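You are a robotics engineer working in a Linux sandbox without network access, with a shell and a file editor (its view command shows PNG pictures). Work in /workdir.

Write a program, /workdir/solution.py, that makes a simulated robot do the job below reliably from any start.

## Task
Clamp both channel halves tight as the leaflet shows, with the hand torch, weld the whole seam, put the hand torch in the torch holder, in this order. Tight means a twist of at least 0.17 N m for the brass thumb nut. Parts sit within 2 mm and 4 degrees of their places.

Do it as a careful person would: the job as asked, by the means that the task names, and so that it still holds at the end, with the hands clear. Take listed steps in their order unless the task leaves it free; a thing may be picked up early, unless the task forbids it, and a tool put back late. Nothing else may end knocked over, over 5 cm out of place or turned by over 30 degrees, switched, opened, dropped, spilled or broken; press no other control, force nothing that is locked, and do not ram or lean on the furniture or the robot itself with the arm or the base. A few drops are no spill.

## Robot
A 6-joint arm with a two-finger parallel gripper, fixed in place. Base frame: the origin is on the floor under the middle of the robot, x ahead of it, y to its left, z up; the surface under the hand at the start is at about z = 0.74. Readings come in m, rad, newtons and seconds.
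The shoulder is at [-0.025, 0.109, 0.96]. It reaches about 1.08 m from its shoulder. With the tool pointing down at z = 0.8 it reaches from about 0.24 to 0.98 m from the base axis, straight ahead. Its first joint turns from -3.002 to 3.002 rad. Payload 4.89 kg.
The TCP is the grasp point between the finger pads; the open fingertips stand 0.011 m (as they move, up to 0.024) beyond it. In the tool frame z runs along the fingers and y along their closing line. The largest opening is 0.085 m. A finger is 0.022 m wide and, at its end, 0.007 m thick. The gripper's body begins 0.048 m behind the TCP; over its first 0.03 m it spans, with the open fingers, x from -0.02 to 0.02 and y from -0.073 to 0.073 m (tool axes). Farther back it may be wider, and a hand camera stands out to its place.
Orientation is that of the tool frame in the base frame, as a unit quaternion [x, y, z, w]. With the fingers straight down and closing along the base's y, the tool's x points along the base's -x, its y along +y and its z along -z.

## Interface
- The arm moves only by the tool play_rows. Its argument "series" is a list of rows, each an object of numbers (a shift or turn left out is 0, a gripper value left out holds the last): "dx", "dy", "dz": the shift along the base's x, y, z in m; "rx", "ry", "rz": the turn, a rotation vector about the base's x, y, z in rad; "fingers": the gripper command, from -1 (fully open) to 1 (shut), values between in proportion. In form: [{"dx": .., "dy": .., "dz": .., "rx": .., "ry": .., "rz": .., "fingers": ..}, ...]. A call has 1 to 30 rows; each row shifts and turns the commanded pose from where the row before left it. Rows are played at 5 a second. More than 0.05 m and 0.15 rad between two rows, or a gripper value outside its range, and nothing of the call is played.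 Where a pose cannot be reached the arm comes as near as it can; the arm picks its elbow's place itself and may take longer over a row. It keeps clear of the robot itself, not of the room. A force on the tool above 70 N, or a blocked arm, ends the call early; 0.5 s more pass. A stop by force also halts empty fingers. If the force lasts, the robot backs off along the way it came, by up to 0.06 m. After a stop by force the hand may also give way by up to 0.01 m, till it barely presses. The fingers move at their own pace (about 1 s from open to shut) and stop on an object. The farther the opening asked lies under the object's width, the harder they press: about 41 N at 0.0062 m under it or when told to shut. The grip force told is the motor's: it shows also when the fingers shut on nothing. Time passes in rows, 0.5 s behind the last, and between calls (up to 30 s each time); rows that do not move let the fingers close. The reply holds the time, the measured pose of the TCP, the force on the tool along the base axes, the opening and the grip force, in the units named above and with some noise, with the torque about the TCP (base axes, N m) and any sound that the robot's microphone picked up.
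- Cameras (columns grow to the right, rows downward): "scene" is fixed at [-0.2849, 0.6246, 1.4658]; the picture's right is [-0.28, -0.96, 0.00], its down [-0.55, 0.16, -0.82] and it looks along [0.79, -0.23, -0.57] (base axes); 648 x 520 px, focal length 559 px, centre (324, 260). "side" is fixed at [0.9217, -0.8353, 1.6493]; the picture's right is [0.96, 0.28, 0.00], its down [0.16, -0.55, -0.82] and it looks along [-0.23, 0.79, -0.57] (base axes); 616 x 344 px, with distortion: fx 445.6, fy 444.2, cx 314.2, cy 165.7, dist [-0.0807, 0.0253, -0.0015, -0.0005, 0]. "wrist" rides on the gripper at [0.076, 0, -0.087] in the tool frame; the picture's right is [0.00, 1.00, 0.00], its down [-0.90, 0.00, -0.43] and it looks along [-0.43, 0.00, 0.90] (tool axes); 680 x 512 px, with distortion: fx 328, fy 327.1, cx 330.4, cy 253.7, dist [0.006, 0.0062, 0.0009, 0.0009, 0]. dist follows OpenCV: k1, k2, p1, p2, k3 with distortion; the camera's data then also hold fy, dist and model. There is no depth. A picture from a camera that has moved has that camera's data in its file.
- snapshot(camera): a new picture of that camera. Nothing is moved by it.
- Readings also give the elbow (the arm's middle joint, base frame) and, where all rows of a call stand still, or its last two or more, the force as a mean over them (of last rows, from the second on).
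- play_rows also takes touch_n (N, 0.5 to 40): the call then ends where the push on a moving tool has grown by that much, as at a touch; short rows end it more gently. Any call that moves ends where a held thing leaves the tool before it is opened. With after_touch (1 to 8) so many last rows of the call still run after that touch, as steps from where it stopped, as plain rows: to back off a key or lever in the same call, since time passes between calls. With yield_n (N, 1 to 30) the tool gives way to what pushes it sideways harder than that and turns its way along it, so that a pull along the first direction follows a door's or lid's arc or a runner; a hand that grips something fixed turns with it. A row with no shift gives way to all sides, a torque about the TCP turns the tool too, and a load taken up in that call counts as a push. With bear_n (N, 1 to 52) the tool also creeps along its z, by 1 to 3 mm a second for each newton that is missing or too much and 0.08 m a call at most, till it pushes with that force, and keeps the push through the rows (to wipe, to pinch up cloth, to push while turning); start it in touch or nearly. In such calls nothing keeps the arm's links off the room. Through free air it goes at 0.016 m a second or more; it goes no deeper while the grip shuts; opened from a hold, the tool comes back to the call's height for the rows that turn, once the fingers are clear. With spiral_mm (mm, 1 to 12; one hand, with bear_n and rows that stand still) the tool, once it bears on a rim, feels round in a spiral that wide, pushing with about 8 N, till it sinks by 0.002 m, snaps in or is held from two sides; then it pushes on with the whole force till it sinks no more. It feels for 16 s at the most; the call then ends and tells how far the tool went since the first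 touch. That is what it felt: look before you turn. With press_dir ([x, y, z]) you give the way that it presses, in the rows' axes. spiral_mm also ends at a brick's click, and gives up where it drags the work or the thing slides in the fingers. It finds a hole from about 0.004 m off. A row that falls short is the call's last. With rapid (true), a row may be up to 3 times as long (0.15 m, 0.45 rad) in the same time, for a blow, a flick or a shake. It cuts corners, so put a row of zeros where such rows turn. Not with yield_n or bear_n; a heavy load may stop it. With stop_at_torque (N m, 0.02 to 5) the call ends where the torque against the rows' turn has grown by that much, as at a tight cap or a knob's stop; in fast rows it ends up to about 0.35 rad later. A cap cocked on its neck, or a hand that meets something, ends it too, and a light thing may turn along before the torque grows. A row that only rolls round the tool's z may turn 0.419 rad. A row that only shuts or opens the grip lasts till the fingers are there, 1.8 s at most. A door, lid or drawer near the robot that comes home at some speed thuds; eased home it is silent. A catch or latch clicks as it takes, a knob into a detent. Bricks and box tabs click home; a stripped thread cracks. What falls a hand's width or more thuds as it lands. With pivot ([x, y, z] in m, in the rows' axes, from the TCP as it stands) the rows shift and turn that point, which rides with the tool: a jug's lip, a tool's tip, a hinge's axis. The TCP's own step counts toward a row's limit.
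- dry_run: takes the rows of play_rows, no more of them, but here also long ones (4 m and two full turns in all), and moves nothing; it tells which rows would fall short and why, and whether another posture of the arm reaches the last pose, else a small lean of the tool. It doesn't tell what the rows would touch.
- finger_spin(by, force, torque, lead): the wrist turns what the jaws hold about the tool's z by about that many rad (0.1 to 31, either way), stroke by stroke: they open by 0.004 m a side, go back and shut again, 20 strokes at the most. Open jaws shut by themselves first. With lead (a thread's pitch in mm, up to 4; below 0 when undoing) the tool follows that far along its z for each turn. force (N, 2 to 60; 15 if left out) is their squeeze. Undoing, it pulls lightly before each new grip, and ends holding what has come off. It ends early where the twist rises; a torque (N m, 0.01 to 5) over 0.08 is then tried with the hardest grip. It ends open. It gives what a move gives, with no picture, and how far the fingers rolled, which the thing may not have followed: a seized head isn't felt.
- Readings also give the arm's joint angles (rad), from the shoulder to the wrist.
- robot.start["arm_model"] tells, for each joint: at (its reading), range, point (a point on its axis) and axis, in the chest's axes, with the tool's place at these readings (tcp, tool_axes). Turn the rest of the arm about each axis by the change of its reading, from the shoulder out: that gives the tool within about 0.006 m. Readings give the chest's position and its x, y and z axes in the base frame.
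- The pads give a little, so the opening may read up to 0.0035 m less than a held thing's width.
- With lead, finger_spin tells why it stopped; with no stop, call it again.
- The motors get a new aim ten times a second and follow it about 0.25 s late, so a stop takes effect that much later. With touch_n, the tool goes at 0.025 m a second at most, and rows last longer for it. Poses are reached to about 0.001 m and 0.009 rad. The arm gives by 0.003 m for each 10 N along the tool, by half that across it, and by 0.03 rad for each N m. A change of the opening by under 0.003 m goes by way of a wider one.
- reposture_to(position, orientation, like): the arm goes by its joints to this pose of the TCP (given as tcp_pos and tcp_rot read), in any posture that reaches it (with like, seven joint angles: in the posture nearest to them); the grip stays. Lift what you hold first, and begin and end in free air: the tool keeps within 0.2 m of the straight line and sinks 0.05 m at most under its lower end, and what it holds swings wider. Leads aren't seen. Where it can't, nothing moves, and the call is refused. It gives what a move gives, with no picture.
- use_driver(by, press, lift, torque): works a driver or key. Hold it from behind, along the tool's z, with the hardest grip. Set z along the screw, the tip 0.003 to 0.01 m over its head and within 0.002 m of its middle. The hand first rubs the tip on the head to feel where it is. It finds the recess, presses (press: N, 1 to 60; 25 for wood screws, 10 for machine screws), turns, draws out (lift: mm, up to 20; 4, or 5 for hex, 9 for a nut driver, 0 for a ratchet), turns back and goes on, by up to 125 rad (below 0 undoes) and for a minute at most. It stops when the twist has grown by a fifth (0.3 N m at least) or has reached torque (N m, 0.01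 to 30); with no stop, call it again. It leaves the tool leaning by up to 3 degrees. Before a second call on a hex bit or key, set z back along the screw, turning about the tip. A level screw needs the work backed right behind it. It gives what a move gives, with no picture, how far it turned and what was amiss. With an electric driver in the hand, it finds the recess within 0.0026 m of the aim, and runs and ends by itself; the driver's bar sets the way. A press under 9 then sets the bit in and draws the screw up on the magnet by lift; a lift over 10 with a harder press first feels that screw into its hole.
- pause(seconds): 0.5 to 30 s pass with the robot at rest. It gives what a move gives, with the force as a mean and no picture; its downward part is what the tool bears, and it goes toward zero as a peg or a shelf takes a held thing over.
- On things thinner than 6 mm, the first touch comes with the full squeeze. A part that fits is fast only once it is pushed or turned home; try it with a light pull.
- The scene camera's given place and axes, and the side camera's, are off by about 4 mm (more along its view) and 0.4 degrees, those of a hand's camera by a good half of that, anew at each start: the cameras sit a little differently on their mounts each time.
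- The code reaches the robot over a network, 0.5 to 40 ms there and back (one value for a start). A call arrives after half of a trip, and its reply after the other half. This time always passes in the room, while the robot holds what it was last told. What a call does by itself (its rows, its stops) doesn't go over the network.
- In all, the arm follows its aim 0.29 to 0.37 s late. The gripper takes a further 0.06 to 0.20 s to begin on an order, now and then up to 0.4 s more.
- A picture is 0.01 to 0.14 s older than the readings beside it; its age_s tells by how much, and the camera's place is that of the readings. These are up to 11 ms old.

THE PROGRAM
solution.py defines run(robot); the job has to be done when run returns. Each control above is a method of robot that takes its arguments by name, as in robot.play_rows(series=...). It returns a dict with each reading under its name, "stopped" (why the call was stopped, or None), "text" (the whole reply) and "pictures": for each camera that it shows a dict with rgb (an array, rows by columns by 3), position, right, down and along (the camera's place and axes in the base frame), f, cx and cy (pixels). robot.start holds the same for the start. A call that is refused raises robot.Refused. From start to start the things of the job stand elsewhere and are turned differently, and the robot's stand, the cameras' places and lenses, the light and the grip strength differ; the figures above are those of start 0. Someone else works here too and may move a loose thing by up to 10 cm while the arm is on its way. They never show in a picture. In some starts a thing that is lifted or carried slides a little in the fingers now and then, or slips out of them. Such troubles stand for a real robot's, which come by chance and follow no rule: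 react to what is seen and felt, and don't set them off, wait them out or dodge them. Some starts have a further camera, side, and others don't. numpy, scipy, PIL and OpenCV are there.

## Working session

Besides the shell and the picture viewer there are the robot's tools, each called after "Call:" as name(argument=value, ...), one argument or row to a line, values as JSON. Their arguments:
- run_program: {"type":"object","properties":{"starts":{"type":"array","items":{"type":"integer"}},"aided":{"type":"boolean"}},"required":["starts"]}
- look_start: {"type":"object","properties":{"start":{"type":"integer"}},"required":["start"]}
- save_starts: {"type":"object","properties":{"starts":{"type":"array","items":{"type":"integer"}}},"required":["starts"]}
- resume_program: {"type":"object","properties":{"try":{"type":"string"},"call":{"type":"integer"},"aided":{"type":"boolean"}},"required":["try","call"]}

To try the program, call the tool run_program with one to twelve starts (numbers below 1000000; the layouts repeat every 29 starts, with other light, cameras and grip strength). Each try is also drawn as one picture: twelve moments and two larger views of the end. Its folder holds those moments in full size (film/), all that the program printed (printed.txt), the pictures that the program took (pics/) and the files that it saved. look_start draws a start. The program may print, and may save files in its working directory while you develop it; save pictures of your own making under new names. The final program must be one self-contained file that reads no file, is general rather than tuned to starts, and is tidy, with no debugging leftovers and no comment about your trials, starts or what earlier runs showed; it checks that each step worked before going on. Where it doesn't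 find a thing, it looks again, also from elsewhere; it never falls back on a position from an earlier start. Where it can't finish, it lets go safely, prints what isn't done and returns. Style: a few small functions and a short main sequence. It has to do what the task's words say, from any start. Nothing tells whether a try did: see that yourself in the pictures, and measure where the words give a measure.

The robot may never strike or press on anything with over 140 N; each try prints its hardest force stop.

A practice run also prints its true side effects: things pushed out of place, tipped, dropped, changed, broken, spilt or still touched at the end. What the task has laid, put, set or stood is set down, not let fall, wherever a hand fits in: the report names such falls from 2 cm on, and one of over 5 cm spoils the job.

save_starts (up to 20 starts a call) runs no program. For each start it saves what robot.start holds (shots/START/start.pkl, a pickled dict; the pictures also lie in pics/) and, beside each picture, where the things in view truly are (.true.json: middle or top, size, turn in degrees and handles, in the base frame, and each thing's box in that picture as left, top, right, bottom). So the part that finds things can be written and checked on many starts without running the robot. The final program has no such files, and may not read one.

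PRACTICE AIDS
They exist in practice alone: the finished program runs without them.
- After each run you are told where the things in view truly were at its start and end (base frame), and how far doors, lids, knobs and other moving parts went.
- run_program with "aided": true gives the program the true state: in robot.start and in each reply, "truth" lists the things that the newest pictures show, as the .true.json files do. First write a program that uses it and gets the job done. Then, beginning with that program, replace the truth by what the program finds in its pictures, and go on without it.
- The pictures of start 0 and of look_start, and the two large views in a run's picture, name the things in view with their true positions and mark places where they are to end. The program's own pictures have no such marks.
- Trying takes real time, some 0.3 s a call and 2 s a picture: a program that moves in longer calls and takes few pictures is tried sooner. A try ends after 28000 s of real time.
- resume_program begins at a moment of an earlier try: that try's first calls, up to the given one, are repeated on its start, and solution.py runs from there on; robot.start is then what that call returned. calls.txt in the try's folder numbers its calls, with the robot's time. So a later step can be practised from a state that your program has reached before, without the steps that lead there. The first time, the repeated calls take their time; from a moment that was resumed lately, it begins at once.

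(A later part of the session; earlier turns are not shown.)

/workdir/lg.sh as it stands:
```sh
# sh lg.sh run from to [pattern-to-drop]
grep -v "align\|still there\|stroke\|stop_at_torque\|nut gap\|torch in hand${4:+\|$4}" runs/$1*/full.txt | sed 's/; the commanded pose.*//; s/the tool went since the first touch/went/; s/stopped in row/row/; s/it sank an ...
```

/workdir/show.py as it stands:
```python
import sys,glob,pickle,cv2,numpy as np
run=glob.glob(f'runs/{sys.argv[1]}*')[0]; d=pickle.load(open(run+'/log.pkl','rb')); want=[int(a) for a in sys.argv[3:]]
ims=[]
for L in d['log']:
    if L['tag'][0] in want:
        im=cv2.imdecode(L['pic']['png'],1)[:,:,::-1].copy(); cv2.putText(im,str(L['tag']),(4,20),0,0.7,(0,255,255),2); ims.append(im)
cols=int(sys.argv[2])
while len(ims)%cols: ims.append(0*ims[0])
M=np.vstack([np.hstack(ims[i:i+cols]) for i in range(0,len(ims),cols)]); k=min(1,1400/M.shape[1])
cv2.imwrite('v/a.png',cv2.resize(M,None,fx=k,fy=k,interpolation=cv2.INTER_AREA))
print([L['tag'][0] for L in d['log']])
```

```bash
cd /workdir; sh lg.sh 027_start54 215 275 "checkpoint" | cut -c1-170; python3 show.py 027_start54 2 259 261 263 265 | cut -c1-50
```

```text
[224] inspect thumb nut [ 49.8 104.81 12.09] 91.06 0.70
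[226] inspect thumb nut [ 49.55 105.32 11.34] 89.95 0.64
[226] restage thumb nut [ 49.55 105.32 11.34] 89.95 lean [ 9.14 -8.91 0. ] 15 22 38 to [ 120. -210. 10.24] 90.00
[230] at grasp [ 0.26 0.25 -0.25 -0.14 0.06 0.29] [-0.57 -0.71 -0.7 ]
[231] gripped 20.70 [ 0.09 -0.02 0.08]
[232] > {} t 472.50 F [0.3, -0.8, -0.4] M [-0.02, 0.02, -0.01] w 0.00 | row 5: the held thing left the tool
[232] lifted 0.00 [ 0.78 -0.36 -0.4 ] 17.10
[232] TROUBLE the thumb nut is not in the fingers
[240] discover thumb nut 0 0.53 [ 51.59 107. 14.24] 84.96 90.00
[240] discover thumb nut 14 0.59 [ 51.62 107.73 10.24] 86.82 90.00
[240] discover thumb nut 28 0.58 [ 51.7 107.84 10.24] 100.38 90.00
[242] inspect thumb nut [ 51.68 108.45 10.51] 84.57 0.71
[244] inspect thumb nut [ 51.69 107.32 11.98] 89.08 0.72
[244] restage thumb nut [ 51.69 107.32 11.98] 89.08 lean [ 1.3 -11.68 0. ] 15 22 38 to [ 120. -210. 10.59] 90.00
[250] at grasp [-0.04 -0.66 0.56 -0.23 -0.06 -0.23] [-0.43 -1.13 -0.4 ]
[251] gripped 19.40 [ 0.16 -0.28 0.49]
[252] lifted 19.40 [0.92 0.35 0.1 ] 23.70
[253] > {} t 546.50 F [-0.1, -0.9, 1.3] M [0.04, -0.04, 0.01] w 0.00 | row 10: the held thing left the tool
[253] TROUBLE row 10: the held thing left the tool
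[261] discover thumb nut 0 0.70 [ 47.22 -67.59 26.34] 133.83 92.04
[261] discover thumb nut 14 0.72 [ 47.67 -67.29 25.24] 177.11 90.00
[263] inspect thumb nut [ 47.19 -67.42 27.18] 93.26 0.67
[265] inspect thumb nut [ 48.27 -67.09 25.24] 90.00 0.65
[265] TROUBLE the thumb nut cannot be reached
[273] TROUBLE the thumb nut cannot be reached
[3, 5, 7, 9, 11, 13, 15, 17, 19, 21, 23, 25, 27, 2
```

View /workdir/v/a.png

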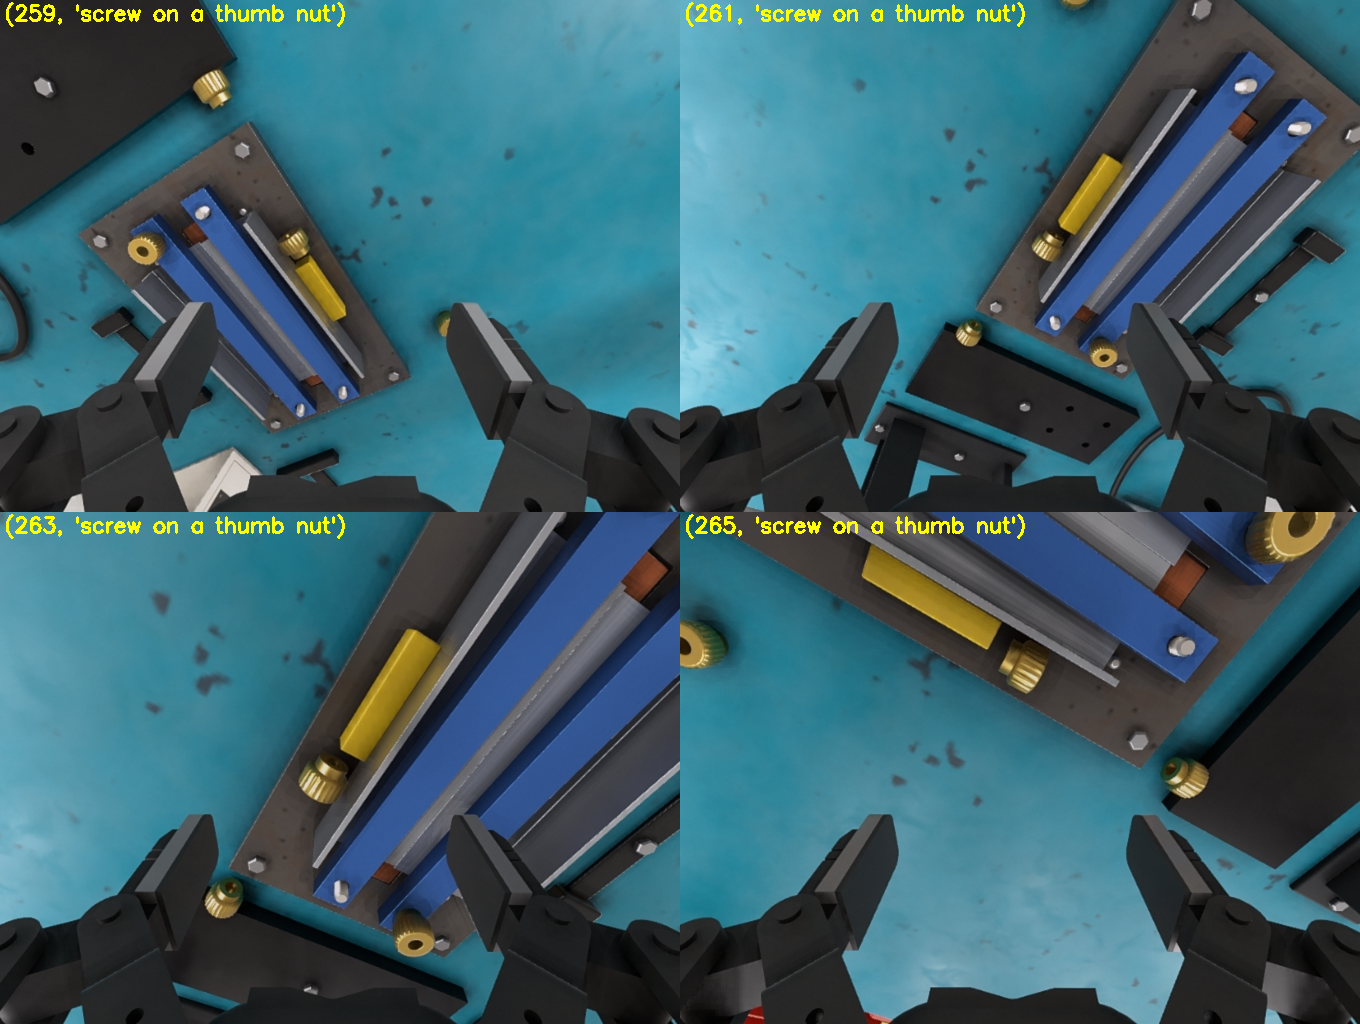

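```bash
cd /workdir && wc -l src/*.py && cat src/a_geom.py src/b_view.py src/c_fit.py
```

```text
  160 src/a_geom.py
  129 src/b_view.py
  176 src/c_fit.py
  280 src/d_arm.py
  293 src/e_parts.py
  158 src/f_grasp.py
  145 src/g_hand.py
   78 src/h_jig.py
  126 src/i_nuts.py
  141 src/j_weld.py
   94 src/k_main.py
   44 src/x_collect.py
   50 src/x_dev.py
   44 src/y_base.py
   15 src/y_drop.py
   53 src/y_exp.py
    1 src/y_none.py
   10 src/y_tmp.py
 1997 total
"""Set up the seam jig as its leaflet shows, weld the seam and put the torch back.

Lengths are in mm. Poses are 4 x 4 matrices in the jig's frame: the origin is on the bench under
the jig's middle, x runs along the seam toward the torch holder, y away from the robot, z up.
"""
import contextlib
import functools
import heapq
import itertools

import cv2
import numpy as np
from scipy.optimize import least_squares
from scipy.spatial.transform import Rotation


class Trouble(Exception):
    """A step did not work."""


class Unreachable(Trouble):
    """The hand cannot get to a pose; nothing has moved."""


class Unfit(Trouble):
    """A step did not work, and trying it again would not help."""


# ---------------------------------------------------------------- geometry

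def pose(at=(0, 0, 0), turn=(0, 0, 0)):
    m = np.eye(4)
    m[:3, :3] = Rotation.from_rotvec(np.array(turn, float)).as_matrix()
    m[:3, 3] = at
    return m


def shift(x=0, y=0, z=0):
    return pose((x, y, z))


def spin(axis, degrees):
    return pose(turn=np.radians(degrees) * np.eye(3)["xyz".index(axis)])


inv = np.linalg.inv
norm = np.linalg.norm
DOWN = spin("y", 180)


def apply(m, points):
    return np.asarray(points, float) @ m[:3, :3].T + m[:3, 3]


def turn_of(m):
    return Rotation.from_matrix(m[:3, :3]).as_rotvec()


def heading(m):
    return np.degrees(np.arctan2(m[1, 0], m[0, 0]))


def tilt_of(m):
    return np.degrees(np.arccos(np.clip(m[2, 2], -1, 1)))


def wrap(degrees, period=360):
    return (degrees + period / 2) % period - period / 2


def box(x0, x1, y0, y1, z0, z1):
    """A box as its pose and half sizes."""
    return shift((x0 + x1) / 2, (y0 + y1) / 2, (z0 + z1) / 2), np.abs([x1 - x0, y1 - y0, z1 - z0]) / 2


def moved(m, boxes):
    return [(m @ where, half) for where, half in boxes]


def corners(boxes):
    signs = np.array(list(itertools.product((-1, 1), repeat=3)))
    return np.vstack([apply(where, signs * half) for where, half in boxes])


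def skin(boxes, step):
    """Points on the boxes' faces."""
    points = []
    for where, half in boxes:
        axes = [np.linspace(-h, h, int(np.ceil(2 * h / step)) + 1) for h in half]
        grid = np.stack(np.meshgrid(*axes), -1).reshape(-1, 3)
        points.append(apply(where, grid[np.isclose(abs(grid), half).any(1)]))
    return np.vstack(points)


def distance(points, boxes):
    """Each point's distance from the nearest box, negative inside."""
    best, columns = np.full(len(points), 1e3), np.transpose(points)
    for where, half in boxes:
        out = abs(where[:3, :3].T @ (columns - where[:3, 3:])) - half[:, None]
        best = np.minimum(best, np.sqrt((np.maximum(out, 0) ** 2).sum(0)) + np.minimum(out.max(0), 0))
    return best


def hidden(points, eye, boxes):
    """Which points a box hides from the eye."""
    blocked = np.zeros(len(points), bool)
    for where, half in boxes:
        start = (points - where[:3, 3]) @ where[:3, :3]
        way = (eye - points) @ where[:3, :3] + 1e-9
        a, b = (-half - start) / way, (half - start) / way
        enter, leave = np.minimum(a, b).max(1), np.maximum(a, b).min(1)
        blocked |= (enter < leave) & (leave > 0) & (enter < 1)
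    return blocked


# ---------------------------------------------------------------- the station and the hand

BENCH_HEIGHT = 740
PLATE_TOP = 15
PLATE = box(-140, 140, -85, 85, 0, PLATE_TOP)
SIGNS = [(1, 1), (1, -1), (-1, 1), (-1, -1)]
STUD_X, STUD_Y, STUD_TOP = 105, 24, 38
HOLE_X, HOLE_Y = 20, 62.15
STOP_RACK = box(175, 275, -100, 140, 0, 12)
JIG = ([box(-140, 140, -85, 85, 0, 5)]
       + [box(20 * i, 140 * i, 10.3 * j, 85 * j, 0, PLATE_TOP) for i, j in SIGNS]
       + [box(-20, 20, 34 * j, 85 * j, 0, PLATE_TOP) for j in (1, -1)]
       + [box(100.5 * i, 140 * i, -11, 11, 0, PLATE_TOP) for i in (1, -1)])
FITTINGS = ([box(101 * i, 109 * i, 20 * j, 28 * j, 15, STUD_TOP) for i, j in SIGNS]
            + [box(86 * i, 91 * i, 41 * j, 47 * j, 15, 20) for i, j in SIGNS]
            + [box(121 * i, 131 * i, 66 * j, 76 * j, 15, 19) for i, j in SIGNS]
            + [box(220, 230, 15, 25, 12, 16), box(340, 350, -106, -96, 6, 10), box(340, 350, -10, 0, 6, 10)])
RACKS = [STOP_RACK, box(-346, -330, 46, 134, 0, 12), box(-228, -212, 46, 134, 0, 12),
         box(-330, -228, 79, 101, 0, 5), box(-65, -50, 111, 159, 0, 12), box(50, 65, 111, 159, 0, 12),
         box(-50, 50, 124, 146, 0, 5)]
HOLDER = [box(309, 381, -109, 74, 0, 6), box(323, 367, -94, -54, 0, 106), box(326, 364, 45, 65, 0, 133)]
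TORCH_AT_REST = [box(327, 363, -90, -40, 103, 163), box(330, 360, -40, 70, 128, 158),
                 box(338, 352, 70, 125, 115, 151)]
ROOM = [box(310, 580, 222, 370, 0, 190), box(-900, 900, 365, 465, 0, 900),
        (shift(-370, 160, 0) @ spin("x", -26) @ shift(0, 40, 150), np.array([222, 40, 150]))]
BENCH = box(-900, 900, -450, 400, -50, 0)
STATION = JIG + FITTINGS + RACKS + HOLDER + TORCH_AT_REST + ROOM
LENS = shift(75.5, 0, -87) @ spin("y", -25.5) @ spin("z", 90)


def tip_reach(opening):
    """How far the fingertips stand beyond the TCP."""
    return 11 + 57.15 * (np.sqrt(1 - (0.651 - (85 - opening) / 114.3) ** 2) - 0.759)


def finger_boxes(opening):
    h, e = opening / 2, tip_reach(opening)
    return [b for s in (1, -1) for b in (
        box(-11, 11, s * h, s * (h + 7.5), e - 42, e),
        box(-8, 8, s * (h + 7), s * (h + 13.5), e - 45, e - 6),
        box(-20, 20, s * (h - 2), s * (h + 31), e - 70, e - 42))]


PALM = [box(-20, 20, -66, 66, -105, -58), box(-36, 36, -38, 38, -290, -68), box(-70, -35, -28, 28, -135, -70)]
CAMERA_BODY = [box(58, 105, -22, 22, -128, -78), box(35, 70, -10, 10, -138, -105)]


# ---------------------------------------------------------------- pictures

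def camera_pose(picture):
    axes = np.array([picture[k] for k in ("right", "down", "along")]).T
    return pose(1000 * np.array(picture["position"]), Rotation.from_matrix(axes).as_rotvec())


class View:
    """A picture with its camera's model. The hand's camera is placed by the tool's pose and its lens on it."""

    def __init__(self, picture, tool=None, lens=None, opening=85):
        self.rgb = picture["rgb"].astype(np.float32)
        self.focal = np.array([picture["f"], picture.get("fy", picture["f"])])
        self.centre = np.array([picture["cx"], picture["cy"]])
        self.dist = np.array(picture.get("dist", np.zeros(5)), float)
        self.told = camera_pose(picture) if tool is None else tool @ lens
        self.told_tool, self.opening = tool, opening
        bench = self.rgb[is_not_bench(self.rgb) < 0.1]
        self.gain = 150 / np.median(bench[:, 1]) if len(bench) > 3000 else 1.0
        self.place(np.eye(4), np.zeros(6))

    def place(self, frame, mount):
        """Put the camera into the given frame, with its mount's error taken out."""
        self.pose = inv(frame) @ self.told @ pose(mount[:3], mount[3:] / 100)
        self.eye = self.pose[:3, 3]
        self.hand = []
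        if self.told_tool is not None:
            self.tool = inv(frame) @ self.told_tool
            self.hand = moved(self.tool, finger_boxes(self.opening) + PALM[:2])
        return self

    def project(self, points):
        q = (points - self.eye) @ self.pose[:3, :3]
        depth = np.maximum(q[..., 2], 1e-3)
        x, y = q[..., 0] / depth, q[..., 1] / depth
        r = x * x + y * y
        k1, k2, p1, p2, k3 = self.dist
        gain = 1 + r * (k1 + r * (k2 + r * k3))
        bent = np.stack([x * gain + 2 * p1 * x * y + p2 * (r + 2 * x * x),
                         y * gain + p1 * (r + 2 * y * y) + 2 * p2 * x * y], -1)
        return np.clip(bent * self.focal + self.centre, -1e4, 1e4)

    def on_level(self, pixels, z):
        """Where the pixels' rays meet the height z."""
        matrix = np.array([[self.focal[0], 0, self.centre[0]], [0, self.focal[1], self.centre[1]], [0, 0, 1]])
        flat = cv2.undistortPoints(np.array(pixels, float).reshape(-1, 1, 2), matrix, self.dist)[:, 0]
        rays = np.c_[flat, np.ones(len(flat))] @ self.pose[:3, :3].T
        return self.eye + rays * ((z - self.eye[2]) / np.minimum(rays[:, 2], -1e-3))[:, None]

    def sees(self, points, boxes=(), border=4):
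        pixels = self.project(points)
        inside = ((pixels > border) & (pixels < np.array(self.rgb.shape[1::-1]) - 1 - border)).all(1)
        return inside & ~hidden(points, self.eye, self.hand + list(boxes))


def sample(image, pixels):
    pixels = pixels.astype(np.float32)
    return cv2.remap(image, pixels[..., 0], pixels[..., 1], cv2.INTER_LINEAR)


def ramp(value, low, high):
    return np.clip((value - low) / (high - low), 0, 1)


def chroma(rgb):
    return np.moveaxis(rgb / (rgb.sum(-1, keepdims=True) + 12), -1, 0)


def is_not_bench(rgb):
    red, green, blue = chroma(rgb)
    return np.maximum(1 - ramp(green - red, 0.04, 0.2), ramp(blue - green, 0.09, 0.15))


def is_blue(rgb):
    red, green, blue = chroma(rgb)
    return ramp(blue - green - 0.25 * np.maximum(green - red, 0), 0.03, 0.14)


def is_copper(rgb):
    red, green, blue = chroma(rgb)
    return ramp(rgb[..., 0] - rgb[..., 1], 30, 70) * ramp(red - green - 0.8 * (green - blue), -0.02, 0.06)


def is_yellow(rgb):
    red, green, blue = chroma(rgb)
    return (ramp(green - blue, 0.02, 0.12) * ramp(green - blue - 0.8 * (red - green), -0.03, 0.03)
            * ramp(rgb[..., 1] - rgb[..., 2], 8, 36))


def is_steel(rgb):
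    red, green, blue = chroma(rgb)
    return ramp(blue - red, -0.038, -0.012) * (1 - ramp(blue - red, 0.06, 0.24)) * ramp(rgb[..., 2], 50, 105)


def white_balance(views):
    """The gains for red, green and blue that give the jig's plate its usual tint."""
    points = np.array([(x, y, PLATE_TOP) for x in range(-120, 121, 8) for y in (-70, -55, -45, 45, 55, 70)], float)
    colours = np.vstack([sample(v.rgb, v.project(points)[None])[0][v.sees(points)] for v in views])
    return (np.median(colours[:, 0] / (colours[:, 2] + 1e-3)) / 1.15) ** np.array([-0.5, 0, 0.5], np.float32)


def spot_jig(view):
    """The jig's rough pose in the view's frame, and how well the plate and its rack match."""
    step, half = 5, 80
    xs, ys = np.arange(-700, 1500, step), np.arange(-1400, 1400, step)
    grid = np.stack(np.broadcast_arrays(xs[None], ys[:, None], PLATE_TOP), -1).astype(float)
    seen = view.sees(grid.reshape(-1, 3)).reshape(grid.shape[:2])
    rgb = sample(view.rgb, view.project(grid))
    red, green, blue = chroma(rgb)
    teal = ramp(np.minimum(green, blue) - red, 0.08, 0.16) * seen
    light = rgb[..., 1] / np.median(rgb[..., 1][teal > 0.5]) if teal.max() > 0.5 else teal
    dull = (1 - teal) * seen * (1 - ramp(light, 0.9, 1.2))
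    maps = [teal, dull * ramp(light, 0.25, 0.4), dull * (1 - ramp(light, 0.3, 0.5))]
    cells = np.arange(-half, half + 1) * step
    cells = np.stack(np.broadcast_arrays(cells[None], cells[:, None], 0), -1).reshape(-1, 3)
    best = (-1, None)
    for yaw in range(0, 360, 3):
        local = apply(spin("z", -yaw), cells)
        plate, rack = distance(local, [PLATE]), distance(local, [STOP_RACK])
        rim = np.minimum(plate, rack)
        zones = [(rim > 8) & (rim < 28), plate <= 0, rack <= 0]
        score = sum(share * cv2.filter2D(m.astype(np.float32), -1, (z / z.sum()).reshape(2 * half + 1, -1))
                    for share, m, z in zip((0.5, 0.3, 0.2), maps, zones))
        row, column = np.unravel_index(score.argmax(), score.shape)
        if score.max() > best[0]:
            best = (score.max(), shift(xs[column], ys[row]) @ spin("z", yaw))
    return best


# ---------------------------------------------------------------- fitting shapes to pictures

def prism(profile, z0, z1, step=3.0, where=np.eye(4), rims_only=False, coloured=True):
    """Points on a prism's edges, as rows of: place, tangent, the two faces' normals, (sharp, coloured, 0)."""
    profile, up = np.c_[np.array(profile, float), np.zeros(len(profile))], np.array([0, 0, 1.0])
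    ways = np.roll(profile, -1, 0) - profile
    normals = np.cross(ways, up) / norm(ways, axis=1)[:, None]
    rows = []

    def edge(start, way, first, second):
        count = max(1, round(norm(way) / step))
        flags = (first @ second < 0.7 or rims_only, coloured, 0)
        rows.extend([start + way * (i + 0.5) / count, way / norm(way), first, second, flags] for i in range(count))

    for start, way, normal, before in zip(profile, ways, normals, np.roll(normals, 1, 0)):
        edge(start + z1 * up, way, up, up if rims_only else normal)
        edge(start + z0 * up, way, -up, -up if rims_only else normal)
        if not rims_only:
            edge(start + z0 * up, (z1 - z0) * up, normal, before)
    rows = np.array(rows)
    rows[:, :4] = rows[:, :4] @ where[:3, :3].T
    rows[:, 0] += where[:3, 3]
    return rows


def oblong(x, y):
    return [(-x, -y), (x, -y), (x, y), (-x, y)]


def circle(radius, x=0, y=0, count=20):
    angles = np.arange(count) * 2 * np.pi / count
    return np.c_[x + radius * np.cos(angles), y + radius * np.sin(angles)]


def drum(radius, z0, z1):
    """Boxes that together fill a cylinder."""
    return [moved(spin("z", a), [box(-0.965 * radius, 0.965 * radius, -0.26 * radius, 0.26 * radius, z0, z1)])[0]
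            for a in range(0, 180, 30)]


class Shape:
    """A thing's edges, the boxes that fill it and a test for its colour."""

    def __init__(self, name, edges, solids, colour, count=1, footprint=None, rests=(np.eye(4),), steepest=-2):
        self.name, self.edges, self.solids, self.colour = name, np.vstack(edges), solids, colour
        self.count, self.footprint, self.rests, self.steepest = count, footprint, rests, steepest
        self.points, self.is_round = skin(solids, 6), len(solids) > 5


def visible_edges(view, shape, where, others):
    """The edge points that the view shows, their normals in the picture and which lie on the outline."""
    local = shape.edges[:, 0]
    place = apply(where, local)
    tangent, first, second = (shape.edges[:, i] @ where[:3, :3].T for i in (1, 2, 3))
    sight = (view.eye - place) / norm(view.eye - place, axis=1)[:, None]
    facing = [((face * sight).sum(1) > 0) & (face[:, 2] > shape.steepest) for face in (first, second)]
    fronts = np.sum(facing, 0)
    own = moved(where, shape.solids) if len(shape.solids) > 1 else []
    out = np.cross(tangent, sight)
    keep = ((fronts == 1) | ((fronts == 2) & (shape.edges[:, 4, 0] > 0))) & (norm(out, axis=1) > 0.3)
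    back = np.where(facing[0][:, None], second, first)
    out *= (np.where((out * back).sum(1) < 0, -1, 1) / (norm(out, axis=1) + 1e-9))[:, None]
    keep &= view.sees(place + 0.4 * (first + second), own + list(others))
    keep &= ~hidden(place + 2.5 * out, view.eye, view.hand) & ~hidden(place - 2.5 * out, view.eye, view.hand)
    outline = (fronts == 1) & (shape.edges[:, 4, 1] > 0)
    local, place, tangent, out, sight, outline = (a[keep] for a in (local, place, tangent, out, sight, outline))
    outline &= ~hidden(place + out - 300 * sight, view.eye, own)
    pixels = view.project(place)
    along = view.project(place + 0.1 * tangent) - pixels
    normal = along[:, ::-1] * (1, -1) / (norm(along, axis=1)[:, None] + 1e-9)
    normal *= np.where(((view.project(place + 0.1 * out) - pixels) * normal).sum(1) < 0, -1, 1)[:, None]
    return local, pixels, normal, outline


def match_edges(view, shape, where, reach, by_colour, others=()):
    """For each visible edge point: the picture's nearest fitting edge, and how clear it is."""
    local, pixels, normal, outline = visible_edges(view, shape, where, others)
    if by_colour:
        local, pixels, normal = local[outline], pixels[outline], normal[outline]
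    if not len(local):
        return local, pixels, normal, np.zeros(0)
    steps = np.arange(-reach - 1, reach + 1.01, 0.25)
    profile = sample(view.rgb, pixels[:, None] + steps[None, :, None] * normal[:, None])
    if by_colour:
        share = shape.colour(profile * view.gain)
        slope = np.maximum(share[:, :-8] - share[:, 8:], 0) / 0.6
        slope = cv2.blur(slope, (5, 1))
    else:
        slope = norm(profile[:, 2:-6] - profile[:, 6:-2], axis=2) / 16
    steps = steps[4:-4]
    best = (slope * np.exp(-0.5 * (steps / reach) ** 2)).argmax(1).clip(1, len(steps) - 2)
    left, peak, right = (slope[np.arange(len(best)), best + i] for i in (-1, 0, 1))
    fine = np.clip(0.5 * (right - left) / np.maximum(2 * peak - left - right, 1e-6), -2, 2)
    found = pixels + (steps[best] + 0.25 * fine)[:, None] * normal
    return local, found, normal, np.minimum(peak, 1) * (abs(steps[best]) < reach - 0.4)


def misfit(view, where, match):
    local, found, normal, weight = match
    return weight * ((view.project(apply(where, local)) - found) * normal).sum(1)


def solve(errors, looseness, soft):
    """The numbers that make the errors small, with little regard for outliers."""
    def damped(x):
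        e = errors(x)
        return np.r_[np.sign(e) * soft * np.sqrt(np.log1p((e / soft) ** 2)), x / looseness]
    return least_squares(damped, np.zeros(len(looseness)), max_nfev=12).x


def nudged(where, x):
    """The pose shifted by x[:3] and turned by x[3:] degrees about its own origin, in the frame's axes."""
    return shift(*(where[:3, 3] + x[:3])) @ pose(turn=np.radians(x[3:])) @ shift(*-where[:3, 3]) @ where


def difference(where, origin):
    """The nudge that leads from the origin to the pose."""
    return np.r_[where[:3, 3] - origin[:3, 3], np.degrees(turn_of(where @ inv(origin)))]


FREE = np.array([30, 30, 10, 10, 10, 30.0])
SLIDING = np.array([30, 30, 3, 0.001, 0.001, 30.0])
LEVEL = np.array([30, 30, 0.001, 0.001, 0.001, 30.0])
COARSE = [(14, True), (8, True), (4, True)]
FINE = [(3, False), (2, False), (1.5, False)]
SEARCH = COARSE + FINE


def fit(shape, where, views, looseness=LEVEL, others=(), passes=SEARCH):
    """The pose at which the shape's edges lie on the pictures' edges."""
    if shape.is_round and abs(where[2, 2]) > 0.8:
        looseness = np.r_[looseness[:5], 0.001]
    for reach, by_colour in passes:
        matches = [match_edges(view, shape, where, reach, by_colour, others) for view in views]
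        where = nudged(where, solve(
            lambda x: np.concatenate([misfit(v, nudged(where, x), m) for v, m in zip(views, matches)]),
            looseness, reach / 4))
    return where


def agreement(shape, where, views, others=(), tests=(True, False)):
    """The share of the shape's visible edges that the pictures confirm, by their colour and by their contrast."""
    shares = []
    for by_colour in tests:
        matches = [match_edges(view, shape, where, 3, by_colour, others) for view in views]
        hits = [(m[3] > 0.4) * (1 - ramp(abs(misfit(v, where, m[:3] + (1,))), 0.7 + by_colour / 2, 1.5 + by_colour))
                for v, m in zip(views, matches)]
        shares.append(sum(h.sum() for h in hits) / (sum(map(len, hits)) + 3))
    return np.prod(shares) ** (1 / len(shares))


CROSS = [(100.5, -10.3), (100.5, 10.3), (20, 10.3), (20, 34), (-20, 34), (-20, 10.3)]
JIG_SHAPE = Shape("jig", [prism(oblong(140, 85), 0, PLATE_TOP, 5)]
                  + [prism(p, 0, PLATE_TOP, 3, rims_only=True) for p in
                     [CROSS + [(-x, -y) for x, y in CROSS]] + [circle(4, HOLE_X * i, HOLE_Y * j) for i, j in SIGNS]],
                  [PLATE], is_not_bench)


def calibrate(views, frame, mount, passes):
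    """The jig's frame and the error of the camera's mount that best explain all views of the jig."""
    looseness = np.array([30, 30, 0.3, 0.05, 0.05, 10, 4, 4, 8, 0.5, 0.5, 0.5])
    for reach, by_colour in passes:
        matches = [match_edges(v.place(frame, mount), JIG_SHAPE, np.eye(4), reach, by_colour, FITTINGS[:4])
                   for v in views]

        def errors(x):
            placed = [v.place(nudged(frame, x[:6]), mount + x[6:]) for v in views]
            return np.concatenate([misfit(v, np.eye(4), m) for v, m in zip(placed, matches)])

        x = solve(errors, looseness, reach / 4)
        frame, mount = nudged(frame, x[:6]), mount + x[6:]
    for view in views:
        view.place(frame, mount)
    return frame, mount
```

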